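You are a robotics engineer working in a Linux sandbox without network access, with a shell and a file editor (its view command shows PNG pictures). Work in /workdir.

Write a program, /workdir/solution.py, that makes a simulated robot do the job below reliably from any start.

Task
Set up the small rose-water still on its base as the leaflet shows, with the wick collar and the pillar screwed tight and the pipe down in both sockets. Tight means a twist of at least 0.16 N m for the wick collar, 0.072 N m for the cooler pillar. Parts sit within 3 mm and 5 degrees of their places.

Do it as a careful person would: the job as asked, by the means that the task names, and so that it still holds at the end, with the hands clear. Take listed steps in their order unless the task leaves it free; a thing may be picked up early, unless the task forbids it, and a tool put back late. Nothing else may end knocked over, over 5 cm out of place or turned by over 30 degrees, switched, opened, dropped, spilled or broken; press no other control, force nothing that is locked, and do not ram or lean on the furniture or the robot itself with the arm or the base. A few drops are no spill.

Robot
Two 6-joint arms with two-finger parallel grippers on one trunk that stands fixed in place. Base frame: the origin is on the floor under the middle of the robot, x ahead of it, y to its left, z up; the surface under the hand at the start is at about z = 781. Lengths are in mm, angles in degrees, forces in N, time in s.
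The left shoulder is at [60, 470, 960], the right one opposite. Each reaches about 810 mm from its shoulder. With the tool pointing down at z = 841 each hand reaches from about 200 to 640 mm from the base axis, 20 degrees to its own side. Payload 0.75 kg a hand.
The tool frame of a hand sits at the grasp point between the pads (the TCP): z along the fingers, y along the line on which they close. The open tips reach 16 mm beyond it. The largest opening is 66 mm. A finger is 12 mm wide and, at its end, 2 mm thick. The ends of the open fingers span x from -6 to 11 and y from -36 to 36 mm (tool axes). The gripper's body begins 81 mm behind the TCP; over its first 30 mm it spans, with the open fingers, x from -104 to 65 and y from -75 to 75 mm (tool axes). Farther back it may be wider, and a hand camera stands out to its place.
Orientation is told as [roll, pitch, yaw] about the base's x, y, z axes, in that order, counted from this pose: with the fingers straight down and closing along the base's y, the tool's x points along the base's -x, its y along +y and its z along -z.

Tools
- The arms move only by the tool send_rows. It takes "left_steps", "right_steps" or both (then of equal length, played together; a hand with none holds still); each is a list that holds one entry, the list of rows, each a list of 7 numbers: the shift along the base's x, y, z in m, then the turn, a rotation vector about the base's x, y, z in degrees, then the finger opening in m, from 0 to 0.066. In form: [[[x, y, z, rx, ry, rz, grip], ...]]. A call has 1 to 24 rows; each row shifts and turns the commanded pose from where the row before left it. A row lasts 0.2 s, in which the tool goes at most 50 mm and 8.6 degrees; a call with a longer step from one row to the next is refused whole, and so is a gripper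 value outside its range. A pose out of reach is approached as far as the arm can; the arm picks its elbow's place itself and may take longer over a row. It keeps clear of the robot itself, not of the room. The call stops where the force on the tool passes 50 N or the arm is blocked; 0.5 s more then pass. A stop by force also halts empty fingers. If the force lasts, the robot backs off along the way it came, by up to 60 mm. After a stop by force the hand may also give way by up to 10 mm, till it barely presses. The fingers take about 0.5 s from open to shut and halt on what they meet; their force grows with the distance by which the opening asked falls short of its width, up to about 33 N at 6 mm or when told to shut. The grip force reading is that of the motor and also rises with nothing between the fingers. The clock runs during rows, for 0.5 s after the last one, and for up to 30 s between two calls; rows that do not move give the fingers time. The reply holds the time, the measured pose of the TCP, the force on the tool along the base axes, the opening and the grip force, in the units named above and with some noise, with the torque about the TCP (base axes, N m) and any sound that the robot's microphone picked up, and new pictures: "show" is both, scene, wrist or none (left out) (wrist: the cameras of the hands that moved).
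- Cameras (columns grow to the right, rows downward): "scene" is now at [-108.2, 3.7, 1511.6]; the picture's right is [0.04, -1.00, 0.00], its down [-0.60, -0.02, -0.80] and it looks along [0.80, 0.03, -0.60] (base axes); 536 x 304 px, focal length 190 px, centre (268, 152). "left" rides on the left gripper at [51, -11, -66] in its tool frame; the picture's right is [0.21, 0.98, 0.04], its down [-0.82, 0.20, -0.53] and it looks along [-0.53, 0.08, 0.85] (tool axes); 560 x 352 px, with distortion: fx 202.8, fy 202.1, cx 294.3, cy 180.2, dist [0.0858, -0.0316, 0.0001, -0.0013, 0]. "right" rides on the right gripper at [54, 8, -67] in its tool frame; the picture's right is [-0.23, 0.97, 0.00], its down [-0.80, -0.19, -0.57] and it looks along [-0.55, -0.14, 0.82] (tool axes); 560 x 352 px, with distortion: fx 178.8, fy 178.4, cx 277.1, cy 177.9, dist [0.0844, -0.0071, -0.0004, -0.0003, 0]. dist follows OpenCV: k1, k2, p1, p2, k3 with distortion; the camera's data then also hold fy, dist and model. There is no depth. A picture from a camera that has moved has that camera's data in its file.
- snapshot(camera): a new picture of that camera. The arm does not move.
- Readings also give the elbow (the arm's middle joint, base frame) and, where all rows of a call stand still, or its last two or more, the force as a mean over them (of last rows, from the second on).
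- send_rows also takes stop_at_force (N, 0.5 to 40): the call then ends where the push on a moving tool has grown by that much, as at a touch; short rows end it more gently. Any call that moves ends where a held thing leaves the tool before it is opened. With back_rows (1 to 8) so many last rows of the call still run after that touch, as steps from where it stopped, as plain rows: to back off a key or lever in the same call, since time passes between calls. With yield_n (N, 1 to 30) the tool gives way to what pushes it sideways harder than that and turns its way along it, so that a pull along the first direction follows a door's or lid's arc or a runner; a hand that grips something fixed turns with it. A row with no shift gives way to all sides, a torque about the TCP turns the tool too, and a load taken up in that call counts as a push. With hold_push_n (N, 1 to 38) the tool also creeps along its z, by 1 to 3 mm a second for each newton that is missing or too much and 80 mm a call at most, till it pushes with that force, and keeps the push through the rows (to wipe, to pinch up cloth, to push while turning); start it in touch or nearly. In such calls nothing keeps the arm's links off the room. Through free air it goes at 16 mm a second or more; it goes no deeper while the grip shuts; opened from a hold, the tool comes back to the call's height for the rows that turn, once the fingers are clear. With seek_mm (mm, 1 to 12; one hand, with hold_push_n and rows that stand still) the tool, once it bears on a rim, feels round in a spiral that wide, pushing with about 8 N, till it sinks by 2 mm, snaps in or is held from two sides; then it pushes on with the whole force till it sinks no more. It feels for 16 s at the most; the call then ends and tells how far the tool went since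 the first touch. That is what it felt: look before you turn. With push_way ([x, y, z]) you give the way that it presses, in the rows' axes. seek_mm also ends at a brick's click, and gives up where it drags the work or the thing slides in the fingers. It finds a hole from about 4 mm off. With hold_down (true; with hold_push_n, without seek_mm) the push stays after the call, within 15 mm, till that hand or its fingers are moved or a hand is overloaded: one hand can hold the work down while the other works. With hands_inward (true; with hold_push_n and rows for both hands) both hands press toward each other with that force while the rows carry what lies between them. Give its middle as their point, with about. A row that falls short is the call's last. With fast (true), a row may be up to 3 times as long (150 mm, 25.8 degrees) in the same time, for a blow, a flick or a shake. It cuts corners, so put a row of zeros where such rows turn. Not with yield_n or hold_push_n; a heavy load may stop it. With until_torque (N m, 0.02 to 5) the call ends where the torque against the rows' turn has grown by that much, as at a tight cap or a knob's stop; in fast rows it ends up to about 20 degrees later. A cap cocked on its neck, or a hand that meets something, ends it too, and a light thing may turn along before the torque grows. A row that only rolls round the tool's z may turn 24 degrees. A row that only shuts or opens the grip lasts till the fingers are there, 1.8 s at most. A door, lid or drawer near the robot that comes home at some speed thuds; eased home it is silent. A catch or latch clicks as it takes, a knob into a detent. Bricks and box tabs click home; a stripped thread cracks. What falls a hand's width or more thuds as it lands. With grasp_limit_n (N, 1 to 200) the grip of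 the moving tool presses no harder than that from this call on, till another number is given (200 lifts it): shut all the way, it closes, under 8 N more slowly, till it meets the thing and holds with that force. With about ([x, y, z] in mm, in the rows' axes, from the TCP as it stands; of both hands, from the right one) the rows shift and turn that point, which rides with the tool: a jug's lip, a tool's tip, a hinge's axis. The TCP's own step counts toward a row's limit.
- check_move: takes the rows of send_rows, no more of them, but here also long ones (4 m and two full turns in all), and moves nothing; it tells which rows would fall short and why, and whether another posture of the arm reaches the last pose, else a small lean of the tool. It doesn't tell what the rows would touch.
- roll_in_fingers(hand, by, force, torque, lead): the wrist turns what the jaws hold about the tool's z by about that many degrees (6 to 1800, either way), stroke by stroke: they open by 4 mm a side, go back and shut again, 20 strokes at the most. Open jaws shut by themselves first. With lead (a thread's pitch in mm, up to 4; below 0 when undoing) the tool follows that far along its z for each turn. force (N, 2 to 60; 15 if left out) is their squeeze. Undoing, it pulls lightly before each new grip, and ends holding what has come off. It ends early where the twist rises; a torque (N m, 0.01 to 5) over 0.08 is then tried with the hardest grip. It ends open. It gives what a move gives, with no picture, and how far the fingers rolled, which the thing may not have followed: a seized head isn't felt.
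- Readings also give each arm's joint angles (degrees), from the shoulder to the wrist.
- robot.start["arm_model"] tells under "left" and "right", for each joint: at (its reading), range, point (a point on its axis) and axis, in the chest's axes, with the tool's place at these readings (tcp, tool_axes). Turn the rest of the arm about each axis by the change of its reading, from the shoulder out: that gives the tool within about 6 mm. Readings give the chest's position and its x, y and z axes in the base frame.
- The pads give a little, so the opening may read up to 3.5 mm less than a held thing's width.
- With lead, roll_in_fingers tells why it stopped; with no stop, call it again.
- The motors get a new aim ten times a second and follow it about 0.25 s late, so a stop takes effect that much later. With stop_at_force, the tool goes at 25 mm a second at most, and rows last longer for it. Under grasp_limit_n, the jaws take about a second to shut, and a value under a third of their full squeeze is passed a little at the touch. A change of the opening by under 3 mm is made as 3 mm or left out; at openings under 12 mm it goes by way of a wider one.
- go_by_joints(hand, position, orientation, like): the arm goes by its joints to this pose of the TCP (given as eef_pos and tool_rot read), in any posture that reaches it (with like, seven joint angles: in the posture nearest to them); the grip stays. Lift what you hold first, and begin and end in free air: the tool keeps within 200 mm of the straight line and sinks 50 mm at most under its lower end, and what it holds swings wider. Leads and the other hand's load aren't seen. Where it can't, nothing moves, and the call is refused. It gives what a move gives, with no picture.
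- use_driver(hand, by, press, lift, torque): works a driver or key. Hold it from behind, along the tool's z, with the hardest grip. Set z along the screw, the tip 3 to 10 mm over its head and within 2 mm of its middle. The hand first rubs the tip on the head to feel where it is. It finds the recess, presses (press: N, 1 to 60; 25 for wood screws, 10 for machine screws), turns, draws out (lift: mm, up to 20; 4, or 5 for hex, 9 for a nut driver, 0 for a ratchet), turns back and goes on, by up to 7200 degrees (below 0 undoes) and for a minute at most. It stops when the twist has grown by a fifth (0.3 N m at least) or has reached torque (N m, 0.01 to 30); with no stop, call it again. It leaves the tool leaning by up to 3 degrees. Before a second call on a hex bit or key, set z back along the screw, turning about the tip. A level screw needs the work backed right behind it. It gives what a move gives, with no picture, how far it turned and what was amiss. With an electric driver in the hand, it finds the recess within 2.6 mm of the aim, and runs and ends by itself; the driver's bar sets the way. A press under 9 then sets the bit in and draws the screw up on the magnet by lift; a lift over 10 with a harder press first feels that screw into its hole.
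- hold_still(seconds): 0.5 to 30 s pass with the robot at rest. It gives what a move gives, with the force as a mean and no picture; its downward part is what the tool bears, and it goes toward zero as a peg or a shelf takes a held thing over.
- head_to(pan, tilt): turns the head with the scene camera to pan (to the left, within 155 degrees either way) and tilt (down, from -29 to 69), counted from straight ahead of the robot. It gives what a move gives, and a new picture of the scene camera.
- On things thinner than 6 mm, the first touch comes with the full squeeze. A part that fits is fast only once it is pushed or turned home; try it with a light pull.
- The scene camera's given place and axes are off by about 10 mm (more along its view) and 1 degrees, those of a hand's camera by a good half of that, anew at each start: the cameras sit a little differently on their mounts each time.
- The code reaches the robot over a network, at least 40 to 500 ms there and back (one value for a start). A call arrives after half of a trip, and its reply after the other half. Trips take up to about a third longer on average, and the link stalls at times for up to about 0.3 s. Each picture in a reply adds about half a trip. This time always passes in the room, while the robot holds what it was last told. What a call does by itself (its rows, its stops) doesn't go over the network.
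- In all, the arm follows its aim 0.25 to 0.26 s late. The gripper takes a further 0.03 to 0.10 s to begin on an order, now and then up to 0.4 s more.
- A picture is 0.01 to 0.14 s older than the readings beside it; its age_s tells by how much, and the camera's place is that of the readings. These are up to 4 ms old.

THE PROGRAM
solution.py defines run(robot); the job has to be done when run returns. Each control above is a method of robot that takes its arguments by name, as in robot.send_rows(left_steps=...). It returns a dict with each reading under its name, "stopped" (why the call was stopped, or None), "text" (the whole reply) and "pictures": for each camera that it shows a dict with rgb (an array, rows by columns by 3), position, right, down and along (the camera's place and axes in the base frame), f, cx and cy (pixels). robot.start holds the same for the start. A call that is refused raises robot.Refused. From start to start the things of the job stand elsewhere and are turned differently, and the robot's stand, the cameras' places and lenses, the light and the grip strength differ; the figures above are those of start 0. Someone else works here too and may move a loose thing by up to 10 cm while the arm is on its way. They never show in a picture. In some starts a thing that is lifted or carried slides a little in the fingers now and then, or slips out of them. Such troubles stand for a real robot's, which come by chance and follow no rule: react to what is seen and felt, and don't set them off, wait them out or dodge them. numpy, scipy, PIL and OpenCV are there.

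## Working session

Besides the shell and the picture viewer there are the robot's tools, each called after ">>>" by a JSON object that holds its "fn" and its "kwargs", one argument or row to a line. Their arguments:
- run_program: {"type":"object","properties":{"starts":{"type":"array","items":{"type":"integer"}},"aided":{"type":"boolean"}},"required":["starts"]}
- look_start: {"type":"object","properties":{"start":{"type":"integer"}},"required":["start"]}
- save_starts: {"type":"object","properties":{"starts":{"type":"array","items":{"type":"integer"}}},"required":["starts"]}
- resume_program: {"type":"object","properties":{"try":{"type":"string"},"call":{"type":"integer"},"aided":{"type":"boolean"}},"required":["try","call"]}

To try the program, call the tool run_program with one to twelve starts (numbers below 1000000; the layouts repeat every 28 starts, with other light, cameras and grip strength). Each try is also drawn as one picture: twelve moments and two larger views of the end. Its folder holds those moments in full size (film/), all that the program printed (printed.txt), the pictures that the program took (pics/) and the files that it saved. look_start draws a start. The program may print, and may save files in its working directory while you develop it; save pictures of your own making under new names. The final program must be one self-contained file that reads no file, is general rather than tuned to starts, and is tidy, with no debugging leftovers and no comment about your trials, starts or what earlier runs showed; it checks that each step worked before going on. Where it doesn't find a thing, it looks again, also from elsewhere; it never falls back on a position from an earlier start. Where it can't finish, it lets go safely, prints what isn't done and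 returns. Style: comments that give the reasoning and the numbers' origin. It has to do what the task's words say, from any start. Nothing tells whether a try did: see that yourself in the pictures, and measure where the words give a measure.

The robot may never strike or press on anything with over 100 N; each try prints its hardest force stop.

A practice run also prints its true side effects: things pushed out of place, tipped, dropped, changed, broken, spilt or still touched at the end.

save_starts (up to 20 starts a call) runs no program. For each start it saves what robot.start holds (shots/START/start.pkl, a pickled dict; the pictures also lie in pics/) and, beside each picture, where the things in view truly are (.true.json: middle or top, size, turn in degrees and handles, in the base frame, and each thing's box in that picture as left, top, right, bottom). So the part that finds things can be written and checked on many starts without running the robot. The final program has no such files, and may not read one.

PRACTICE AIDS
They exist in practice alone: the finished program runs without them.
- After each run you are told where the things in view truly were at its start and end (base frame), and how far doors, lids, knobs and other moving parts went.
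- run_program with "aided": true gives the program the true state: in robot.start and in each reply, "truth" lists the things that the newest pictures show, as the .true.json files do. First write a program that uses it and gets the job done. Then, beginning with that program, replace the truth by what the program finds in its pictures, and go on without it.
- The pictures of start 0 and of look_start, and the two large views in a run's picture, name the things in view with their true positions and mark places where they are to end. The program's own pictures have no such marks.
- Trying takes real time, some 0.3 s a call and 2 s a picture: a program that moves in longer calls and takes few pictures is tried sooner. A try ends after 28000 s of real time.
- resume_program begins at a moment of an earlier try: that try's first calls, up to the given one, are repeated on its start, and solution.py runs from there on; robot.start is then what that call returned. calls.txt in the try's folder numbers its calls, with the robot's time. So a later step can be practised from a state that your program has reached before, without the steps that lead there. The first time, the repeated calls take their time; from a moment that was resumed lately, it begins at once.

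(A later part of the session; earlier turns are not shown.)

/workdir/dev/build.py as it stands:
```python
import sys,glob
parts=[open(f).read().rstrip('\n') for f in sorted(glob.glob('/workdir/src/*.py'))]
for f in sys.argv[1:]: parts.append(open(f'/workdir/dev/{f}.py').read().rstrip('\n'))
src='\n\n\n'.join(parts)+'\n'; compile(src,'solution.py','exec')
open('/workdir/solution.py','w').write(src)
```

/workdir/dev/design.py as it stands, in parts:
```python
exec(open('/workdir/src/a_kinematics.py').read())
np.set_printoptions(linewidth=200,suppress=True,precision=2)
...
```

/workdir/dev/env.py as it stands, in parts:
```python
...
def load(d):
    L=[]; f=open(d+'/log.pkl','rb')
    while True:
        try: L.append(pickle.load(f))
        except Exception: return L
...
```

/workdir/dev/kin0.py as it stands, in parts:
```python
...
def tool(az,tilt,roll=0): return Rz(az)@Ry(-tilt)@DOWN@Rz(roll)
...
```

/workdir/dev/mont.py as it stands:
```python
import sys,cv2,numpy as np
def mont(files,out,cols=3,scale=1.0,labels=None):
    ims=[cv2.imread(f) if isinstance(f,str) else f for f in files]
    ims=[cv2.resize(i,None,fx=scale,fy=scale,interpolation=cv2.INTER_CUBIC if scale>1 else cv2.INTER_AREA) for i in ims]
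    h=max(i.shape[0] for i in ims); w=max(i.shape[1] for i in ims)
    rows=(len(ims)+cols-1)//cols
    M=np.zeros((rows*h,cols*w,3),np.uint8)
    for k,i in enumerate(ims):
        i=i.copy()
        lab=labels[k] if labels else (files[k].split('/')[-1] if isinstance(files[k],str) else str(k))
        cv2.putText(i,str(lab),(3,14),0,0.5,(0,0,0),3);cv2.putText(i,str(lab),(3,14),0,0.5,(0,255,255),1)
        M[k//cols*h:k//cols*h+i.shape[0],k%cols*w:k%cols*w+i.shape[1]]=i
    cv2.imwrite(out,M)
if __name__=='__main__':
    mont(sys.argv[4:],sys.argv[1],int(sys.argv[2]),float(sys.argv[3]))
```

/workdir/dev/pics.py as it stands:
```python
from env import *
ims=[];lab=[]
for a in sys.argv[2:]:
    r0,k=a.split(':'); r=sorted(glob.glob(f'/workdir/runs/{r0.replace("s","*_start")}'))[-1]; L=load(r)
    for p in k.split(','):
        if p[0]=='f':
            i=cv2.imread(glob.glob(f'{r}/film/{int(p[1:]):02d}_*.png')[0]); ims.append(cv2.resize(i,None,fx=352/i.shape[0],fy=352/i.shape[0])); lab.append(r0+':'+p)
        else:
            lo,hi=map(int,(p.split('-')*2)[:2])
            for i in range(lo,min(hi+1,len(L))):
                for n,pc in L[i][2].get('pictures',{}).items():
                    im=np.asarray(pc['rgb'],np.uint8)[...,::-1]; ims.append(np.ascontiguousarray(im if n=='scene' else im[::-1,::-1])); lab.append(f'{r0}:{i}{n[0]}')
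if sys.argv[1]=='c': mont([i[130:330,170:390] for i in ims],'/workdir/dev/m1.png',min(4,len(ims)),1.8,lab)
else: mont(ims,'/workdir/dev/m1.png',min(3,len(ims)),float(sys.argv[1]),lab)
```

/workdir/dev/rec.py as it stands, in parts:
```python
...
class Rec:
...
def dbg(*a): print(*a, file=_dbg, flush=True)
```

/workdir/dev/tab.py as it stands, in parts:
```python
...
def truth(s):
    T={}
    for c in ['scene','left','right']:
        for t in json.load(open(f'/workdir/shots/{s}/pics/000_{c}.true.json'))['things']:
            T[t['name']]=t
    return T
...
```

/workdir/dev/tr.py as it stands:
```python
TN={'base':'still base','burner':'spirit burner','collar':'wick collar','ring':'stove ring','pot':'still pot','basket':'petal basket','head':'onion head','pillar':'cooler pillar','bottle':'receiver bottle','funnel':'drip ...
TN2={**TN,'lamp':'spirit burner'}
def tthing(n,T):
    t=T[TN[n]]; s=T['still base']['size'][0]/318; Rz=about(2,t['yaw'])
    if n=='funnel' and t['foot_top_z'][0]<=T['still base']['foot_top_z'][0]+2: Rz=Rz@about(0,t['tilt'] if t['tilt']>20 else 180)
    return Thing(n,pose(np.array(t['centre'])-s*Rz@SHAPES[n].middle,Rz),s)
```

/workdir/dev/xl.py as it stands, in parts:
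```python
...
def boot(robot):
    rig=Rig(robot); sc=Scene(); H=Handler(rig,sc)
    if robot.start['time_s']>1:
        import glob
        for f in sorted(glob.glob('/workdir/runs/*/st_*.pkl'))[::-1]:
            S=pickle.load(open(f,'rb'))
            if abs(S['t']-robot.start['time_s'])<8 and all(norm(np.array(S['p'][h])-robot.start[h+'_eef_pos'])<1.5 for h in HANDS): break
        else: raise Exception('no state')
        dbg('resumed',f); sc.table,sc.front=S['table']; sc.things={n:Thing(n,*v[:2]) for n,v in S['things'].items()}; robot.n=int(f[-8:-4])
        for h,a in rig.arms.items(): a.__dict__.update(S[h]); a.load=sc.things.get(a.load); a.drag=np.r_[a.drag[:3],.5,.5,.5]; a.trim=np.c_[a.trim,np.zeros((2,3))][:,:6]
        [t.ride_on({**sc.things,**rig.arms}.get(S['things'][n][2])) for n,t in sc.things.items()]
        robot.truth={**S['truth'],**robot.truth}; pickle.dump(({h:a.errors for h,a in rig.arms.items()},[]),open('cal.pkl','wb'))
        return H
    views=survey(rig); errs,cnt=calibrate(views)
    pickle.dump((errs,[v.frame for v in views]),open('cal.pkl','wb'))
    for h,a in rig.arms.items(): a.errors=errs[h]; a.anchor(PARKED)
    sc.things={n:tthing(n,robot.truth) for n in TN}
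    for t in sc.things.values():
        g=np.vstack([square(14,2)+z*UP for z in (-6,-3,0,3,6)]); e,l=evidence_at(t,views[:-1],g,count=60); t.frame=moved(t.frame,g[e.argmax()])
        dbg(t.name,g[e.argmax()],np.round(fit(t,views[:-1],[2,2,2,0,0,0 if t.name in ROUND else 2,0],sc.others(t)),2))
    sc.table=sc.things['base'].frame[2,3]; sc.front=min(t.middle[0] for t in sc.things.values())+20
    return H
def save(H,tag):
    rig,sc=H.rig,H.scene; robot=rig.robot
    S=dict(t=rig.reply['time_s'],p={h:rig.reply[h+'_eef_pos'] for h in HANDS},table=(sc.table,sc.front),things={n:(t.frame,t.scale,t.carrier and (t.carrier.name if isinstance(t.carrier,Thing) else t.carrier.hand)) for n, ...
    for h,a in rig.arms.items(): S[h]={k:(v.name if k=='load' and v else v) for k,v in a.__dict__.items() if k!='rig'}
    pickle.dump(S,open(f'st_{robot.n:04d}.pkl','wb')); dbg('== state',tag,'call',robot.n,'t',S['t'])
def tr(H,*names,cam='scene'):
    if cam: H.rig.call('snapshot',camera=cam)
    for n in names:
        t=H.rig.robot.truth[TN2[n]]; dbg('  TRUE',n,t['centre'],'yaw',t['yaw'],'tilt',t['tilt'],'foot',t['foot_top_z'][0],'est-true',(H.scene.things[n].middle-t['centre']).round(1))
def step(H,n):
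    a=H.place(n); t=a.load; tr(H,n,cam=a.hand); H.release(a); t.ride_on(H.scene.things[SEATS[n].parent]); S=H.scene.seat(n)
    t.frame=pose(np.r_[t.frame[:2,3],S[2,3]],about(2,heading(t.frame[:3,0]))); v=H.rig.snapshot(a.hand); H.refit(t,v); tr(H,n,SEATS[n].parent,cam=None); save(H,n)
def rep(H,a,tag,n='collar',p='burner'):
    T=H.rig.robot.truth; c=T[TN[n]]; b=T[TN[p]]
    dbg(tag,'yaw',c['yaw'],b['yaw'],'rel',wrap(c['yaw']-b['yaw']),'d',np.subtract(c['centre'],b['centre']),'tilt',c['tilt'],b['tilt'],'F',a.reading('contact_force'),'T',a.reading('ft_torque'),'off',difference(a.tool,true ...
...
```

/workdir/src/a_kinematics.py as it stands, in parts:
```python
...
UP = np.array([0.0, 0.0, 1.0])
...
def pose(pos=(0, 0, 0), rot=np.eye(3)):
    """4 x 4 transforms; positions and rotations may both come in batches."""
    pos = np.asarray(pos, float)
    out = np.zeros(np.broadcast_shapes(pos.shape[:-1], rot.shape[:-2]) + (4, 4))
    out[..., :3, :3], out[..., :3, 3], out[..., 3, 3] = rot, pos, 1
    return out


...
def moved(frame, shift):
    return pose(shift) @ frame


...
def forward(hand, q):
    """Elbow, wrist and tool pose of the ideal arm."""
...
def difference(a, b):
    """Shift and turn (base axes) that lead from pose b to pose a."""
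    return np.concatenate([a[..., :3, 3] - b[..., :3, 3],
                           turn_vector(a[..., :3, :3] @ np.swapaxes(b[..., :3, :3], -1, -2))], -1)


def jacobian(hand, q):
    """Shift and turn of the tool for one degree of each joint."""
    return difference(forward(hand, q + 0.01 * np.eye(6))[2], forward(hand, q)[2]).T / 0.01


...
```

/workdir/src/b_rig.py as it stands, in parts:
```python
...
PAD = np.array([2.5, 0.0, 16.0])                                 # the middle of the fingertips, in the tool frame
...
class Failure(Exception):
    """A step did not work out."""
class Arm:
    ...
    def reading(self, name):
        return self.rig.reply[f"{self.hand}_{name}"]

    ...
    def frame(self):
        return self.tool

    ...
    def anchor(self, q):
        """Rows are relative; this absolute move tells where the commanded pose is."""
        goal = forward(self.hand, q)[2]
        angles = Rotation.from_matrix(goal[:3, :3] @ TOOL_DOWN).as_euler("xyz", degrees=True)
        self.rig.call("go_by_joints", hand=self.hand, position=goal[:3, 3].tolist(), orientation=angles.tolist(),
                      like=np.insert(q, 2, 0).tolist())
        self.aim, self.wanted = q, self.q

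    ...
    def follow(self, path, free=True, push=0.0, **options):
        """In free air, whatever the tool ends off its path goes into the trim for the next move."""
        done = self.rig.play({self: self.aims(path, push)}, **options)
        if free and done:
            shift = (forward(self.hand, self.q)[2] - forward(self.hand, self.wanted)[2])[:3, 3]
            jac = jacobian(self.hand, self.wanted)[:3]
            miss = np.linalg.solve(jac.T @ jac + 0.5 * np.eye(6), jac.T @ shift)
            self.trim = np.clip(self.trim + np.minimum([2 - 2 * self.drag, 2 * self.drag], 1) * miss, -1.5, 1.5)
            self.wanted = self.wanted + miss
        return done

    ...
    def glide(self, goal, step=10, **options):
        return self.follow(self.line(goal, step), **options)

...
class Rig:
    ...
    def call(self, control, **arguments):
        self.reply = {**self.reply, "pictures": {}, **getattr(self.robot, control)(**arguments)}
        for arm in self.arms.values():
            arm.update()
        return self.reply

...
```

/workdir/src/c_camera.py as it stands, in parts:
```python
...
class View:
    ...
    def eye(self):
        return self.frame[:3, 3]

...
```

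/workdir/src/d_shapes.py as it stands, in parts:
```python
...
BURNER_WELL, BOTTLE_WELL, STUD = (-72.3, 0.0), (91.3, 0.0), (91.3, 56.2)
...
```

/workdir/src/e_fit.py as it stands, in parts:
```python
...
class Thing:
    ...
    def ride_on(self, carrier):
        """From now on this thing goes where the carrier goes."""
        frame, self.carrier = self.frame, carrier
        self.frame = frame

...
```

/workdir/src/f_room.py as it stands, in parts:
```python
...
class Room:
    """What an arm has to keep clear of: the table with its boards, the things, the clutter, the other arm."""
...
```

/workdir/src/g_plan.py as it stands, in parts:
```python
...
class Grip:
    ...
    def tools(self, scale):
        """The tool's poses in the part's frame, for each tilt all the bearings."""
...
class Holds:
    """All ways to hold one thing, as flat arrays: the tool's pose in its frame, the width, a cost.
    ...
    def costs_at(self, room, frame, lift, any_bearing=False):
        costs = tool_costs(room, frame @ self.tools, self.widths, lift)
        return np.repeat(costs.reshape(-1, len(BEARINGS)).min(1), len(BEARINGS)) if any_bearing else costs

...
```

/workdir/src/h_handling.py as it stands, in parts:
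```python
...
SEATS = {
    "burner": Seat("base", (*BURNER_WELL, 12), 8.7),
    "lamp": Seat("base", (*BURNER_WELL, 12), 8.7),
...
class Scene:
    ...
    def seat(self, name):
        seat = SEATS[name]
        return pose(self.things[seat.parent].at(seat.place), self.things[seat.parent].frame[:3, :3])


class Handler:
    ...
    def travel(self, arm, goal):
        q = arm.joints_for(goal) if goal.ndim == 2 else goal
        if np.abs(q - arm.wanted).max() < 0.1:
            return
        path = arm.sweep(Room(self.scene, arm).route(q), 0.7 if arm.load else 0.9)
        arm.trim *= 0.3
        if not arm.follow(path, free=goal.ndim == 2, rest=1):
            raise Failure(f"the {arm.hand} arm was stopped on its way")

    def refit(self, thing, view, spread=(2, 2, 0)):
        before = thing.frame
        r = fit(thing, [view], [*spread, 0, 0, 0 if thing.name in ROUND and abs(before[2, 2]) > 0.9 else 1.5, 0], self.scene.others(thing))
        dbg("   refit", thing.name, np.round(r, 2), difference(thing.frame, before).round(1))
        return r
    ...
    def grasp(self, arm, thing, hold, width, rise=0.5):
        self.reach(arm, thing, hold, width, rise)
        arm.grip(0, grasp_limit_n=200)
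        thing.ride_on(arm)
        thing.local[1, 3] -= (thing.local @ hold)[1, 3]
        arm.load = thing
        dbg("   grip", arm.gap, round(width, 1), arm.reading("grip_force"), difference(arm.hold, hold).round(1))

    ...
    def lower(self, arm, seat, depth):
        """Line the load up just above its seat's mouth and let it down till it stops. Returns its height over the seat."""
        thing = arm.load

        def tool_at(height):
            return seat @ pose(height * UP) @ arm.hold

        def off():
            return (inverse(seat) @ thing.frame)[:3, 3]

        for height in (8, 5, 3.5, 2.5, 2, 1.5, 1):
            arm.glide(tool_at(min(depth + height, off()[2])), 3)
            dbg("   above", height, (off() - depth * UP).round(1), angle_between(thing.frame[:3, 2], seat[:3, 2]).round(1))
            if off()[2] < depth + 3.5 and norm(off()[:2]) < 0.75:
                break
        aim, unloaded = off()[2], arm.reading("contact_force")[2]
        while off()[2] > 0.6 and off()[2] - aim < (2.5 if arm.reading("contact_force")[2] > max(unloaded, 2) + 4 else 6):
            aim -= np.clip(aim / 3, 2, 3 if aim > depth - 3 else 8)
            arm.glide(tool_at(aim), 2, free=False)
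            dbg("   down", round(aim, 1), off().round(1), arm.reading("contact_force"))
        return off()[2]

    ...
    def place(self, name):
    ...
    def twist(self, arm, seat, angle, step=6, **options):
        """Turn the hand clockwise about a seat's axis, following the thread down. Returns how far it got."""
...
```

```bash
cd /workdir; cut -c1-160 runs/024_start7/dbg.txt
```

```text
resumed /workdir/runs/022_start7/st_0148.pkl
STOP stopped in row 7 (right hand): the torque grew by the amount asked; the commanded pose is now the measured one
-0.020690145164683125 -0.07335482672903341
lamp 14.9 [('left', 49, 107), ('right', 29, 40)]
  meet 7.2 [432.  95. 943.] 30.0
   inhand lamp [  0.8  206.64] [ 0.   0.1  0.1  0.   0.8 -0.1]
   refit lamp [  0.57 598.81] [ 0.3  0.1 -0.3 -0.  -0.  -0.2]
   refit lamp [  0.54 639.3 ] [ 0.5  0.3 -0.2 -0.  -0.  -0.2]
   approach [-0.1  0.9  1.2 -2.3  0.1 -1.3]
   grip 29.2 29.0 29.7 [ 0.1  0.   0.3 -2.1 -0.6 -1.4]
   inhand lamp [  0.55 584.96] [ 0.  -0.9  0.5  0.5 -0.3 -0.3]
   refit base [   0.8  1096.08] [-0.4 -0.5 -0.  -0.  -0.   0.2]
   inhand lamp [  0.6  584.14] [ 0.5 -0.3 -0.3  0.3  0.3 -0.2]
   refit base [   0.75 1341.29] [ 0.7 -0.   0.   0.   0.   0.4]
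   inhand lamp [  0.52 586.29] [-0.3 -0.1 -0.1  0.2 -0.6 -0.2]
   above 8 [-1.2 -1.   6.3] 0.8
   above 5 [-1.1 -0.9  3.9] 0.9
   above 3.5 [ 0.8 -0.1  5.1] 1.0
   above 2.5 [ 0.  -0.5  1.1] 1.0
   down 6.9 [ 0.7 -1.5  8.7] [1.3, 2.4, 2.2]
   down 4.6 [ 1.2 -1.4  7.6] [-1.8, -0.3, 3.1]
   down 2.6 [ 0.8 -1.4  5.8] [1.1, 3.5, 2.6]
   down 0.6 [ 1.  -1.1  4.2] [0.6, 3.5, 2.8]
   down -1.4 [ 1.  -1.2  2.3] [1.3, 2.9, 1.9]
   down -3.4 [ 1.3 -1.3  2.2] [-12.3, -15.1, 4.6]
   down -5.4 [ 1.3 -1.3  2.2] [-6.5, -7.3, 5.7]
  TRUE lamp [507.0, 59.0, 809.0] yaw 45.0 tilt 1 foot 789.0 est-true [ 2.2 -0.1  8.7]
   refit lamp [  0.62 639.2 ] [ 0.4 -0.5  0.   0.  -0.  -0. ]
  TRUE lamp [507.0, 59.0, 808.0] yaw 44.0 tilt 0 foot 790.0 est-true [3.3 1.3 7.6]
  TRUE base [514.0, -14.0, 795.0] yaw -83.0 tilt 0 foot 778.0 est-true [2.7 0.  0.7]
== state lamp call 190 t 393.8
ring 0.1 [('left', 4, 10)]
   refit ring [  0.73 951.21] [-0.2  0.2  0.1 -0.  -0.  -0. ]
   refit ring [  0.71 913.7 ] [-0.1 -0.2 -0.1 -0.  -0.   0. ]
   approach [ 0.3 -0.2 -0.8  0.2  0.3 -0.1]
   grip 4.7 4.1 30.1 [-0.2  0.1 -1.3  0.1 -0.4  0. ]
   inhand ring [  0.81 690.64] [-1.8  0.2  0.6 -0.1 -0.7  0.6]
   refit base [   0.63 1100.89] [-0.5  0.3  0.   0.   0.  -0.3]
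   inhand ring [  0.83 686.06] [-1.6 -0.3  1.6  0.2 -0.4  0.7]
   refit base [   0.56 1189.17] [-1.1  0.   0.   0.  -0.  -0.4]
   inhand ring [  0.88 686.06] [ 0.3 -0.  -0.1 -0.1  0.1 -0.1]
   above 8 [1.  0.5 7.6] 0.4
   above 5 [0.4 0.3 2.8] 0.2
   down 8.2 [-0.1 -0.3  9.5] [2.5, -3.4, 2.5]
   down 5.4 [ 0.3 -0.4  6.8] [2.2, -3.2, 3.2]
   down 3.4 [ 0.3 -0.4  5.8] [3.2, -3.6, 2.6]
   down 1.4 [ 0.3 -0.5  1.9] [3.3, -3.1, 3.3]
   down -0.6 [ 0.2 -0.3  1.2] [4.5, -4.0, 2.9]
   down -2.6 [-0.4 -0.8  1.1] [4.5, -3.6, 5.7]
   down -4.6 [-1.  -1.7  1. ] [8.0, -6.5, 12.1]
  TRUE ring [506.0, 58.0, 833.0] yaw 97.0 tilt 0 foot 797.0 est-true [2.8 0.8 0.1]
   refit ring [  0.78 940.21] [ 0.  -0.4  0.  -0.  -0.   0. ]
  TRUE ring [507.0, 58.0, 833.0] yaw 97.0 tilt 0 foot 797.0 est-true [ 2.6 -0.3 -0.9]
  TRUE base [514.0, -14.0, 795.0] yaw -83.0 tilt 0 foot 778.0 est-true [1.2 0.4 0.7]
== state ring call 220 t 440.8
pot 0.4 [('left', 57, 25)]
   refit pot [   0.78 1004.28] [-1.2 -0.3  1.3  0.   0.   0. ]
   refit pot [   0.77 1039.63] [-0.1 -0.2 -0.2  0.   0.   0. ]
   approach [-0.7  0.7 -0.5 -0.1  0.3 -0.3]
   grip 56.9 56.9 30.5 [ 0.1  0.4 -0.9  0.3 -0.  -0.3]
   inhand pot [  0.8  852.26] [-0.3 -0.3  0.5  0.1  0.   0.2]
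   refit ring [0. 0.] [ 0. -0.  0.  0.  0. -0.]
   inhand pot [  0.81 862.49] [-0.5  0.2  0.4 -0.1 -0.2  0. ]
   refit ring [0. 0.] [ 0. -0.  0.  0.  0.  0.]
   inhand pot [  0.79 862.55] [0.5 0.  0.7 0.1 0.  0.2]
   above 8 [-0.8  0.9  8.1] 0.6
   above 5 [0.5 0.3 1. ] 0.4
   down 5.8 [-0.1  0.5  5.1] [3.4, -4.1, 2.4]
   down 3.8 [-0.2  0.7  3.6] [4.2, -4.5, 1.9]
   down 1.8 [-0.2  0.4  2.3] [4.2, -3.3, 1.3]
   down -0.2 [-0.4 -0.7  1.4] [8.8, -9.0, 11.0]
   down -2.2 [-0.7 -1.1  1.5] [6.6, -5.8, 8.5]
  TRUE pot [508.0, 57.0, 903.0] yaw 67.0 tilt 1 foot 860.0 est-true [ 2.3 -0.3  0.5]
   refit pot [  0.82 995.17] [-1.4  2.4  0.  -0.  -0.  -0. ]
  TRUE pot [507.0, 59.0, 903.0] yaw 67.0 tilt 0 foot 860.0 est-true [ 2.4 -0.6 -1. ]
  TRUE ring [507.0, 58.0, 833.0] yaw 97.0 tilt 0 foot 797.0 est-true [ 2.6 -0.3 -0.9]
== state pot call 247 t 482.1
basket 0.6 [('left', 11, 30)]
   refit basket [  0.66 716.78] [ 0.3  0.1  0.2 -0.  -0.  -0. ]
   refit basket [  0.69 764.43] [-0.2 -0.   0.1 -0.  -0.   0. ]
   approach [-1.7  0.4 -0.9  0.4  0.4 -0.2]
   grip 11.2 11.4 29.8 [-0.2  0.  -0.5  0.1  0.2 -0.4]
   inhand basket [  0.62 681.87] [-1.5  0.   0.3 -0.1 -0.9  0.1]
   refit pot [  0.77 601.22] [-0.4  0.5  0.   0.  -0.  -0. ]
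   inhand basket [  0.69 687.64] [ 0.3  0.2  0.  -0.2  0.1  0.1]
   refit pot [  0.77 652.8 ] [-0.4 -0.1  0.   0.  -0.  -0. ]
   inhand basket [  0.76 687.97] [-0.1 -0.   0.3 -0.1 -0.   0.1]
   above 8 [-0.2 -1.2  7.5] 0.2
   above 5 [-0.2 -1.1  6. ] 0.2
   above 3.5 [-0.4 -0.8 -1. ] 0.2
   above 2.5 [-0.2  0.2 -1.4] 0.2
   down 43.0 [ 0.9  0.3 45.7] [13.9, -12.6, 2.8]
   down 35.0 [ 1.5  0.7 34.9] [13.3, -12.2, 2.3]
   down 27.0 [ 1.9  1.  31.3] [3.7, -3.0, 1.1]
   down 19.0 [ 1.8  0.7 22.2] [3.3, -4.0, 3.9]
   down 12.7 [ 0.8  0.2 19. ] [2.3, -3.1, 4.4]
  TRUE basket [507.0, 58.0, 947.0] yaw -44.0 tilt 0 foot 916.0 est-true [ 2.1  0.5 -0.5]
   refit basket [  0.49 429.68] [ 0.4 -0.1  0.   0.  -0.  -0. ]
  TRUE basket [508.0, 59.0, 929.0] yaw -44.0 tilt 0 foot 899.0 est-true [ 3.  -0.6 -1.5]
  TRUE pot [508.0, 58.0, 903.0] yaw 67.0 tilt 0 foot 860.0 est-true [ 0.6  0.8 -1. ]
== state basket call 276 t 525.3
head 0.7 [('left', 22, 35)]
   refit head [  0.04 471.96] [-0.1 -0.4  0.1  0.  -0.  -0. ]
   refit head [  0.07 550.26] [-0.3  0.7 -0.1  0.  -0.   0. ]
   approach [-0.8  0.2 -0.8  0.3 -0.1 -0.4]
   grip 0.0 21.7 23.5 [-0.1  0.2 -0.4 -0.1  0.5 -0.3]
   inhand head [  0.05 407.42] [-0.4 -0.1  0.3  0.  -0.4 -0. ]
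   refit pot [ 0.83 80.05] [ 0.9  0.6  0.   0.  -0.   0. ]
   inhand head [  0.08 437.29] [-0.1 -0.2 -0.1  0.1  0.1 -0.1]
   refit pot [  0.89 121.82] [ 0.7 -0.8  0.   0.  -0.  -0. ]
   inhand head [  0.08 434.25] [-0.2 -0.3  0.3  0.1 -0.2 -0.1]
   above 8 [-0.5  0.8  9.6] 0.5
   above 5 [-1.3 -0.5  4.4] 0.1
   above 3.5 [-0.  -0.7  2.1] 0.1
   down 8.9 [1.9 1.4 8.4] [0.8, -1.4, 3.6]
   down 5.9 [1.1 1.9 7.2] [2.6, -3.1, 5.8]
   down 3.9 [0.8 2.1 6.3] [1.3, -3.0, 5.3]
   down 1.9 [0.9 2.2 4.1] [1.3, -3.1, 5.6]
   down -0.1 [ 1.2  1.3 -0.3] [1.7, -4.7, 5.3]
  TRUE head [568.0, 283.0, 841.0] yaw -161.0 tilt 0 foot 800.0 est-true [ -58.4 -225.8  135. ]
   refit head [  0.11 491.13] [ 2.1 -0.1  0.   0.  -0.   0. ]
  TRUE head [568.0, 283.0, 841.0] yaw -161.0 tilt 0 foot 800.0 est-true [ -56.4 -226.2  135.3]
  TRUE pot [508.0, 58.0, 903.0] yaw 67.0 tilt 0 foot 860.0 est-true [ 2.2  0.5 -1. ]
== state head call 304 t 564.8
```

```bash
cd /workdir
python3 - <<'E'
p='/workdir/src/h_handling.py'; s=open(p).read()
old=s[s.index('        aim, unloaded = off()[2]'):s.index('        return off()[2]')]
s=s.replace(old,'''        aim, stalls = off()[2], 0
        while off()[2] > 0.8 and stalls < 2:
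            before = off()[2]
            aim -= 1.5 if stalls else np.clip(aim / 3, 2, 3 if aim > depth - 3 else 8)
            arm.glide(tool_at(aim), 2, free=False)
            stalls = stalls + 1 if before - off()[2] < 0.5 and off()[2] - aim > 2.5 else 0
            dbg("   down", round(aim, 1), off().round(1), arm.reading("contact_force"))
''').replace('(*BURNER_WELL, 12), 8.7','(*BURNER_WELL, 13), 7.7')
open(p,'w').write(s)
E
cat > dev/x12.py <<'E'
def fix(H,n):
    H.rig.call('snapshot',camera='scene'); t=H.scene.things[n]; t.frame=pose(np.r_[tthing(n,H.rig.robot.truth).frame[:2,3]+[2,0],t.frame[2,3]],t.frame[:3,:3])
def run(robot):
    robot=Rec(robot); H=boot(robot); sc=H.scene; L=H.rig.arms['left']
    fix(H,'head'); dbg(sc.things['head'].middle); H.travel(L,moved(L.tool,[0,150,30])); fix(H,'head'); dbg(sc.things['head'].middle)
    step(H,'head')
    a=H.place('pillar'); tr(H,'pillar','base',cam=a.hand); save(H,'pillar down'); S=sc.seat('pillar')
    for k in range(3):
        got=H.twist(a,S,15,show='wrist'); rep(H,a,'t','pillar','base')
E
python3 dev/build.py rec xl x12
```

```text
(no output)
```

>>> {"fn": "resume_program", "kwargs": {
  "try": "024_start7",
  "call": 276,
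  "aided": true
}}

```text
start 7: the program crashed; ended at 526 s after 0 calls; force stops 0; side effects: none; picture: runs/025_start7/film.png
truly, at the start (base frame, mm): still base middle [515.0, -14.0, 795.0], turned -83.0 degrees; spirit burner middle [385.0, 233.0, 818.0], turned -12.0 degrees; stove ring middle [434.0, 374.0, 835.0], turned 147.0 degrees; still pot middle [553.0, 399.0, 843.0], turned 126.0 degrees; petal basket middle [464.0, 267.0, 830.0], turned -61.0 degrees; onion head middle [598.0, 248.0, 841.0], turned -161.0 degrees; receiver bottle middle [392.0, -406.0, 838.0], turned 159.0 degrees; drip funnel middle [378.0, -283.0, 804.0], turned 130.0 degrees; cooler drum middle [485.0, -289.0, 832.0], turned -93.0 degrees; swan neck pipe middle [592.0, -349.0, 824.0], turned -91.0 degrees; wick collar middle [357.0, -338.0, 813.0], turned 42.0 degrees; cooler pillar middle [518.0, -422.0, 864.0], turned -9.0 degrees; still cooler board middle [480.0, -348.0, 802.0], turned -91.0 degrees
truly, at the end (base frame, mm): still base middle [515.0, -14.0, 795.0], turned -83.0 degrees; spirit burner middle [506.0, 59.0, 808.0], turned 41.0 degrees; stove ring middle [507.0, 58.0, 833.0], turned 98.0 degrees; still pot middle [507.0, 58.0, 903.0], turned 67.0 degrees; petal basket middle [507.0, 57.0, 929.0], turned -48.0 degrees; onion head middle [568.0, 283.0, 841.0], turned -162.0 degrees; receiver bottle middle [392.0, -406.0, 838.0], turned 159.0 degrees; drip funnel middle [378.0, -283.0, 804.0], turned 130.0 degrees; cooler drum middle [485.0, -289.0, 832.0], turned -93.0 degrees; swan neck pipe middle [592.0, -349.0, 824.0], turned -91.0 degrees; wick collar middle [506.0, 59.0, 830.0], turned 10.0 degrees; cooler pillar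 middle [518.0, -422.0, 864.0], turned -9.0 degrees; still pot board middle [494.0, 334.0, 789.0], turned -88.0 degrees; still cooler board middle [480.0, -348.0, 802.0], turned -91.0 degrees; kitchen scale tare button middle [848.0, 181.0, 797.0], slid to -0.0 (shut 0.0, open 2.0)
truly, parts that move: kitchen scale tare button slides from 0 (shut) to 2 (open) mm: -0 at the start, -0 to -0 on the way, -0 at the end
Traceback (most recent call last):
  File "solution.py", line 1385, in run
    robot=Rec(robot); H=boot(robot); sc=H.scene; L=H.rig.arms['left']
                        ~~~~^^^^^^^
  File "solution.py", line 1319, in boot
    else: raise Exception('no state')
          ^^^^^^^^^^^^^^^^^^^^^^^^^^^
Exception: no state
```

```bash
cd /workdir; cut -c1-200 runs/025_start7/dbg.txt
```

```text
(no output)
```

```bash
cd /workdir; python3 - <<'E'
p='/workdir/dev/xl.py'; s=open(p).read()
s=s.replace("robot.start[h+'_eef_pos'])<1.5","robot.start[h+'_eef_pos'])<8")
open(p,'w').write(s)
E
python3 dev/build.py rec xl x12
```

```text
(no output)
```

>>> {"fn": "resume_program", "kwargs": {
  "try": "024_start7",
  "call": 276,
  "aided": true
}}

```text
start 7: the program ran to its end; ended at 619 s after 64 calls; force stops 0; side effects: rs pillar is still touched; picture: runs/026_start7/film.png
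truly, at the start (base frame, mm): still base middle [515.0, -14.0, 795.0], turned -83.0 degrees; spirit burner middle [385.0, 233.0, 818.0], turned -12.0 degrees; stove ring middle [434.0, 374.0, 835.0], turned 147.0 degrees; still pot middle [553.0, 399.0, 843.0], turned 126.0 degrees; petal basket middle [464.0, 267.0, 830.0], turned -61.0 degrees; onion head middle [598.0, 248.0, 841.0], turned -161.0 degrees; receiver bottle middle [392.0, -406.0, 838.0], turned 159.0 degrees; drip funnel middle [378.0, -283.0, 804.0], turned 130.0 degrees; cooler drum middle [485.0, -289.0, 832.0], turned -93.0 degrees; swan neck pipe middle [592.0, -349.0, 824.0], turned -91.0 degrees; wick collar middle [357.0, -338.0, 813.0], turned 42.0 degrees; cooler pillar middle [518.0, -422.0, 864.0], turned -9.0 degrees; still cooler board middle [480.0, -348.0, 802.0], turned -91.0 degrees
truly, at the end (base frame, mm): still base middle [515.0, -14.0, 795.0], turned -83.0 degrees; stove ring middle [507.0, 58.0, 833.0], turned 98.0 degrees; still pot middle [507.0, 58.0, 903.0], turned 67.0 degrees; petal basket middle [507.0, 58.0, 929.0], turned -48.0 degrees; onion head middle [640.0, 133.0, 808.0], turned 130.0 degrees; receiver bottle middle [392.0, -406.0, 838.0], turned 159.0 degrees; drip funnel middle [378.0, -283.0, 804.0], turned 130.0 degrees; cooler drum middle [485.0, -289.0, 832.0], turned -93.0 degrees; swan neck pipe middle [592.0, -349.0, 824.0], turned -91.0 degrees; cooler pillar middle [582.0, -99.0, 884.0], turned 2.0 degrees; leaflet middle [816.0, -257.0, 911.0], turned -97.0 degrees; still cooler board middle [480.0, -348.0, 802.0], turned -91.0 degrees; sugar loaf middle [908.0, 42.0, 892.0], turned 100.0 degrees; still pot board middle [494.0, 334.0, 789.0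], turned -88.0 degrees; kitchen scale tare button middle [848.0, 181.0, 797.0], slid to -0.0 (shut 0.0, open 2.0); small green t-shirt middle [369.0, 719.0, 813.0], its own corners (two of the hem, then the upper outer ends) [[352.0, 670.0, 785.0], [353.0, 736.0, 785.0], [343.0, 803.0, 785.0], [410.0, 656.0, 785.0]], the middle of its top edge [380.0, 775.0, 806.0], 20% lying open
truly, parts that move: kitchen scale tare button slides from 0 (shut) to 2 (open) mm: -0 at the start, -0 to -0 on the way, -0 at the end
```

```bash
cd /workdir; cut -c1-200 runs/026_start7/dbg.txt
```

```text
resumed /workdir/runs/024_start7/st_0276.pkl
[570.   283.   841.23]
[570.   283.   841.23]
head 0.7 [('left', 22, 30)]
   refit head [  0.84 514.91] [ 0.2  0.  -0.3  0.   0.   0. ]
   refit head [  0.89 646.38] [-0.4  0.4  0.3  0.   0.   0. ]
   approach [ 0.4 -0.6  0.2  0.2  0.  -0.1]
   grip 22.0 21.7 29.9 [-0.7  2.   1.5  0.2  0.4  0.1]
STOP stopped in row 9 (left hand): the held thing left the tool; the commanded pose is now the measured one
   inhand head [  0.05 404.01] [ 0.3  0.1 -0.1 -0.   0.2  0.1]
   refit pot [ 0.81 54.05] [ 0.5  0.2  0.   0.  -0.  -0. ]
   inhand head [  0.09 383.46] [ 0.4  0.3 -0.4 -0.2  0.2  0.1]
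   refit pot [ 0.71 97.64] [ 0.8 -1.1  0.   0.  -0.  -0. ]
   inhand head [  0.11 388.27] [ 0.9  0.3 -0.7 -0.1  0.8  0.1]
   above 8 [-1.1 -2.5  6.5] 1.2
   above 5 [-1.1 -2.   5. ] 1.2
   above 3.5 [-0.9 -1.4  4. ] 1.0
   above 2.5 [-0.2 -1.3  0.7] 1.0
   above 2 [-0.1 -1.4  0.5] 1.1
   above 1.5 [-0.1 -1.4  0.5] 1.1
   above 1 [ 0.3 -1.2  0.6] 1.0
   down 7.3 [-0.5 -0.3 10.6] [2.8, -4.1, 4.9]
   down 5.8 [-0.7 -1.4  6.1] [4.5, -4.9, 5.2]
   down 3.8 [-1.2 -0.7  5. ] [5.0, -5.1, 6.1]
   down 1.8 [-1.4 -0.6  3.4] [3.9, -4.2, 5.4]
   down -0.2 [-0.9 -2.2 -2. ] [4.5, -5.3, 4.2]
  TRUE head [640.0, 133.0, 808.0] yaw 130.0 tilt 120 foot 742.0 est-true [-130.   -73.7  166.3]
   refit head [  0.05 491.58] [-0.7 -0.5 -0.  -0.  -0.   0. ]
  TRUE head [640.0, 133.0, 808.0] yaw 130.0 tilt 120 foot 742.0 est-true [-131.6  -71.2  168.3]
  TRUE pot [507.0, 58.0, 903.0] yaw 67.0 tilt 0 foot 860.0 est-true [ 2.9 -0.2 -1. ]
== state head call 311 t 573.1
pillar 0.5 [('right', 17, 30)]
   refit pillar [  0.72 480.54] [-0.1  0.3  0.5 -0.  -0.   0. ]
   refit pillar [  0.75 538.16] [-0.6  0.5 -0.1 -0.  -0.   0. ]
   approach [-0.8 -0.6 -0.9 -1.7  2.  -0.7]
   grip 16.2 16.9 30.1 [-0.1 -0.  -0.8 -1.7  1.6 -0.7]
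   inhand pillar [  0.91 377.58] [ 3.9 -3.2 -2.   1.3  2.3 -0.9]
   refit base [  0.76 336.98] [ 1.5 -0.1  0.  -0.  -0.   0.4]
   inhand pillar [  0.85 376.24] [ 1.2 -0.2 -0.7  0.1  0.8 -0.1]
   refit base [  0.73 459.91] [ 0.  -0.1  0.   0.  -0.   0.1]
   inhand pillar [  0.81 379.49] [0.  0.2 0.  0.  0.1 0. ]
   above 8 [-5.3 -3.1  7.5] 2.2
   above 5 [-4.9 -1.9  5.7] 2.3
   above 3.5 [-3.6 -1.9  5.6] 2.1
   above 2.5 [-0.5 -2.2  5.4] 1.5
   above 2 [-0.5 -2.2  5.5] 1.6
   above 1.5 [-0.7 -2.4  5.3] 1.5
   above 1 [-2.8 -2.1  5.3] 1.6
   down 15.1 [-4.1 -1.8 18.1] [-11.5, -9.4, 6.8]
   down 13.6 [-2.1 -1.9 17.9] [9.6, 6.7, 17.0]
  TRUE pillar [583.0, -100.0, 893.0] yaw 47.0 tilt 2 foot 811.0 est-true [1.7 0.4 4.3]
  TRUE base [515.0, -14.0, 795.0] yaw -83.0 tilt 0 foot 778.0 est-true [1.7 0.2 0.7]
== state pillar down call 337 t 613.5
t yaw 32.0 -83.0 rel 115.0 d [ 68. -85.  98.] tilt 2 0 F [-11.1, -9.0, 4.3] T [0.25, -0.17, 0.07] off [-0.1  1.   4.5 -1.8  0.4 -0.1] 16.2 {}
t yaw 17.0 -83.0 rel 100.0 d [ 67. -85.  98.] tilt 2 0 F [-11.4, -9.1, 2.2] T [0.44, -0.09, 0.1] off [ 0.3  1.6  4.6 -1.9  0.8 -0.4] 16.2 {}
t yaw 2.0 -83.0 rel 85.0 d [ 67. -85.  89.] tilt 0 0 F [-13.6, -13.5, -1.6] T [0.71, -0.21, 0.11] off [-0.4  0.8 -5.  -2.4  2.1 -0.9] 16.6 {}
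```

```bash
cd /workdir/dev; python3 - <<'E'
from env import *
L=load('../runs/026_start7')
for i,(n,a,r) in enumerate(L[:26]):
    t=[t for t in r.get('truth') or [] if t['name']=='onion head']
    print(i,n,r.get('time_s'),r.get('left_eef_pos'),r.get('left_finger_gap'),r.get('stopped'),t and (t[0]['centre'],t[0]['tilt']),[k for k in r if 'sound' in k or 'hear' in k])
    if r.get('stopped'): print(r['text'][:900])
E
python3 pics.py 0.8 026s7:9-20
```

```text
0 start 525.2 [493.6, 71.2, 1033.0] 24.8 None ([568.0, 283.0, 841.0], 0) []
1 snapshot None None None None ([568.0, 283.0, 841.0], 0) []
2 send_rows 528.5 [493.1, 223.4, 1064.8] 24.8 None ([568.0, 283.0, 841.0], 0) []
3 snapshot None None None None ([568.0, 283.0, 841.0], 0) []
4 send_rows 532.0 [552.4, 294.4, 934.3] 42.1 None ([568.0, 283.0, 841.0], 0) []
5 snapshot None None None None ([568.0, 283.0, 841.0], 0) []
6 send_rows 534.2 [558.6, 288.6, 903.2] 36.0 None ([568.0, 283.0, 841.0], 0) []
7 snapshot None None None None ([568.0, 283.0, 841.0], 0) []
8 send_rows 536.2 [561.0, 282.6, 893.3] 36.0 None ([568.0, 283.0, 841.0], 0) []
9 send_rows 537.5 [561.9, 281.4, 884.6] 36.0 None ([568.0, 283.0, 841.0], 0) []
10 send_rows 538.8 [562.9, 280.0, 881.4] 36.0 None ([568.0, 283.0, 841.0], 0) []
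11 send_rows 539.8 [565.3, 278.0, 879.2] 36.0 None ([568.0, 283.0, 841.0], 0) []
12 send_rows 541.3 [567.0, 277.5, 880.5] 22.0 None ([569.0, 283.0, 841.0], 0) []
13 send_rows 544.5 [568.3, 278.0, 924.3] 0.0 stopped in row 9 (left hand): the held thing left the tool; the commanded pose is now the measured one ([633.0, 106.0, 808.0], 120) []
time_s: 544.5
left_eef_pos: [568.3, 278.0, 924.3]
left_tool_rot: [3.9, -28.8, -56.6]
left_contact_force: [1.5, -0.5, 1.3]
left_ft_torque: [0.03, 0.18, -0.11]
left_finger_gap: 0.0
left_grip_force: 23.8
left_joint angles: [15.0, 24.8, 0.0, 86.3, 21.7, 46.2, -52.6]
left_elbow: [233.9, 423.1, 1207.0]
right_eef_pos: [357.4, -469.2, 1147.8]
right_tool_rot: [-1.3, -18.4, 0.0]
right_contact_force: [1.5, 0.0, 3.8]
right_ft_torque: [-0.01, 0.3, 0.02]
right_finger_gap: 42.8
right_grip_force: 0.0
right_joint angles: [1.3, -21.7, 0.0, 97.0, -1.7, 86.4, 1.3]
right_elbow: [4.0, -470.9, 1261.1]
left joints allow a turn about the tool's z of: [120.0, -220.0]
chest position: [0.2, 0.2, 959.9]
chest axes: [[1.0, 0.0, 0.0], [0.0, 1.0, 0.0], [0.0, 0.0, 1.0]]
head pan, tilt: [0.0, 47.9]
stopped in row 9 (left hand): the held thing left the tool; the commanded pose is now the measured one
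14 snapshot None None None None ([638.0, 119.0, 808.0], 120) []
15 send_rows 548.7 [509.3, 54.1, 1083.0] 0.0 None ([640.0, 133.0, 808.0], 120) []
16 snapshot None None None None ([640.0, 133.0, 808.0], 120) []
17 send_rows 551.5 [508.6, 54.4, 1057.0] 0.0 None ([640.0, 133.0, 808.0], 120) []
18 snapshot None None None None ([640.0, 133.0, 808.0], 120) []
19 send_rows 554.5 [508.4, 55.0, 1034.0] 0.0 None ([640.0, 133.0, 808.0], 120) []
20 send_rows 555.6 [508.7, 54.6, 1032.5] 0.0 None ([640.0, 133.0, 808.0], 120) []
21 send_rows 556.7 [508.8, 54.2, 1031.5] 0.0 None ([640.0, 133.0, 808.0], 120) []
22 send_rows 557.7 [508.3, 53.7, 1028.2] 0.0 None ([640.0, 133.0, 808.0], 120) []
23 send_rows 558.8 [508.2, 53.7, 1028.0] 0.0 None ([640.0, 133.0, 808.0], 120) []
24 send_rows 559.9 [508.2, 53.7, 1028.0] 0.0 None ([640.0, 133.0, 808.0], 120) []
25 send_rows 560.9 [508.0, 53.5, 1028.0] 0.0 None ([640.0, 133.0, 808.0], 120) []
```

View /workdir/dev/m1.png

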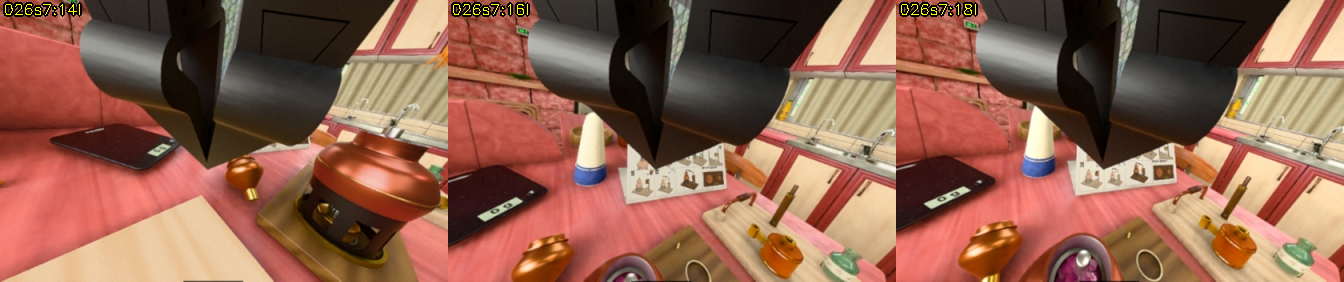

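```bash
cd /workdir
python3 - <<'E'
p='/workdir/src/b_rig.py'; s=open(p).read()
old=s[s.index('            shift = (forward(self.hand, self.q)[2]'):s.index('            miss = np.linalg.solve(jac.T @ jac + 0.5')]
s=s.replace(old,'''            focus = pose(self.load.local[:3, 3] if self.load and self.load.carrier is self else PAD / 2)
            shift = ((forward(self.hand, self.q)[2] - forward(self.hand, self.wanted)[2]) @ focus)[:3, 3]
            jac = jacobian(self.hand, self.wanted, focus)[:3]
''')
open(p,'w').write(s)
p='/workdir/src/a_kinematics.py'; s=open(p).read()
s=s.replace('''def jacobian(hand, q):
    """Shift and turn of the tool for one degree of each joint."""
    return difference(forward(hand, q + 0.01 * np.eye(6))[2], forward(hand, q)[2]).T / 0.01''','''def jacobian(hand, q, focus=np.eye(4)):
    """Shift and turn of the tool, or of a frame on it, for one degree of each joint."""
    return difference(forward(hand, q + 0.01 * np.eye(6))[2] @ focus, forward(hand, q)[2] @ focus).T / 0.01''')
open(p,'w').write(s)
p='/workdir/src/h_handling.py'; s=open(p).read()
s=s.replace('''            raise Failure(f"the {arm.hand} arm was stopped on its way")
''','''            raise Failure(f"the {arm.hand} arm was stopped on its way")
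        if np.abs(arm.q - arm.aim)[3:].max() > 1:
            dbg("   anchor", arm.q - arm.aim)
            arm.trim *= 0
            arm.anchor(arm.aim)
''')
open(p,'w').write(s)
E
cat > dev/x12.py <<'E'
def fix(H,n):
    H.rig.call('snapshot',camera='scene'); t=H.scene.things[n]; t.frame=pose(np.r_[tthing(n,H.rig.robot.truth).frame[:2,3]+[2,0],t.frame[2,3]],t.frame[:3,:3])
def run(robot):
    robot=Rec(robot); H=boot(robot); sc=H.scene; L=H.rig.arms['left']
    fix(H,'head'); t=sc.things['head']; C=Holds(t); R=Room(sc,L,t); i=(C.cost+C.costs_at(R,t.frame,30)+C.costs_at(R,sc.seat('head'),40,True)).argmin()
    H.grasp(L,t,C.tools[i],C.widths[i]); T0=L.tool
    for k in range(1,13):
        L.glide(moved(T0,4*k*UP),5,free=False,show='wrist'); x=robot.truth['onion head']; dbg(k,L.tool[:3,3]-T0[:3,3],x['centre'],x['tilt'],L.gap,H.rig.reply['time_s'])
    if L.gap>5: step(H,'head')
    else: t.ride_on(None); L.load=None; fix(H,'head')
    a=H.place('pillar'); tr(H,'pillar','base',cam=a.hand); save(H,'pillar down'); S=sc.seat('pillar')
    for k in range(3):
        got=H.twist(a,S,15,show='wrist'); rep(H,a,'t','pillar','base')
E
python3 dev/build.py rec xl x12
```

```text
(no output)
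```

>>> {"fn": "resume_program", "kwargs": {
  "try": "024_start7",
  "call": 276,
  "aided": true
}}

```text
start 7: the program ran to its end; ended at 629 s after 75 calls; force stops 0; side effects: rs pillar is still touched; picture: runs/027_start7/film.png
truly, at the start (base frame, mm): still base middle [515.0, -14.0, 795.0], turned -83.0 degrees; spirit burner middle [385.0, 233.0, 818.0], turned -12.0 degrees; stove ring middle [434.0, 374.0, 835.0], turned 147.0 degrees; still pot middle [553.0, 399.0, 843.0], turned 126.0 degrees; petal basket middle [464.0, 267.0, 830.0], turned -61.0 degrees; onion head middle [598.0, 248.0, 841.0], turned -161.0 degrees; receiver bottle middle [392.0, -406.0, 838.0], turned 159.0 degrees; drip funnel middle [378.0, -283.0, 804.0], turned 130.0 degrees; cooler drum middle [485.0, -289.0, 832.0], turned -93.0 degrees; swan neck pipe middle [592.0, -349.0, 824.0], turned -91.0 degrees; wick collar middle [357.0, -338.0, 813.0], turned 42.0 degrees; cooler pillar middle [518.0, -422.0, 864.0], turned -9.0 degrees; still cooler board middle [480.0, -348.0, 802.0], turned -91.0 degrees
truly, at the end (base frame, mm): still base middle [516.0, -14.0, 795.0], turned -83.0 degrees; spirit burner middle [506.0, 59.0, 808.0], turned 42.0 degrees; stove ring middle [508.0, 58.0, 833.0], turned 98.0 degrees; still pot middle [508.0, 58.0, 903.0], turned 67.0 degrees; onion head middle [508.0, 58.0, 977.0], turned -154.0 degrees; receiver bottle middle [392.0, -406.0, 838.0], turned 159.0 degrees; drip funnel middle [378.0, -283.0, 804.0], turned 130.0 degrees; cooler drum middle [485.0, -289.0, 832.0], turned -93.0 degrees; swan neck pipe middle [592.0, -349.0, 824.0], turned -91.0 degrees; cooler pillar middle [584.0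, -99.0, 884.0], turned 2.0 degrees; leaflet middle [816.0, -257.0, 911.0], turned -97.0 degrees; still cooler board middle [480.0, -348.0, 802.0], turned -91.0 degrees; sugar loaf middle [908.0, 42.0, 892.0], turned 100.0 degrees; still pot board middle [494.0, 334.0, 789.0], turned -88.0 degrees; kitchen scale tare button middle [848.0, 181.0, 797.0], slid to -0.0 (shut 0.0, open 2.0); small green t-shirt middle [369.0, 719.0, 813.0], its own corners (two of the hem, then the upper outer ends) [[352.0, 670.0, 785.0], [353.0, 736.0, 785.0], [343.0, 803.0, 785.0], [410.0, 656.0, 785.0]], the middle of its top edge [380.0, 775.0, 806.0], 20% lying open
truly, parts that move: kitchen scale tare button slides from 0 (shut) to 2 (open) mm: -0 at the start, -0 to -0 on the way, -0 at the end
```

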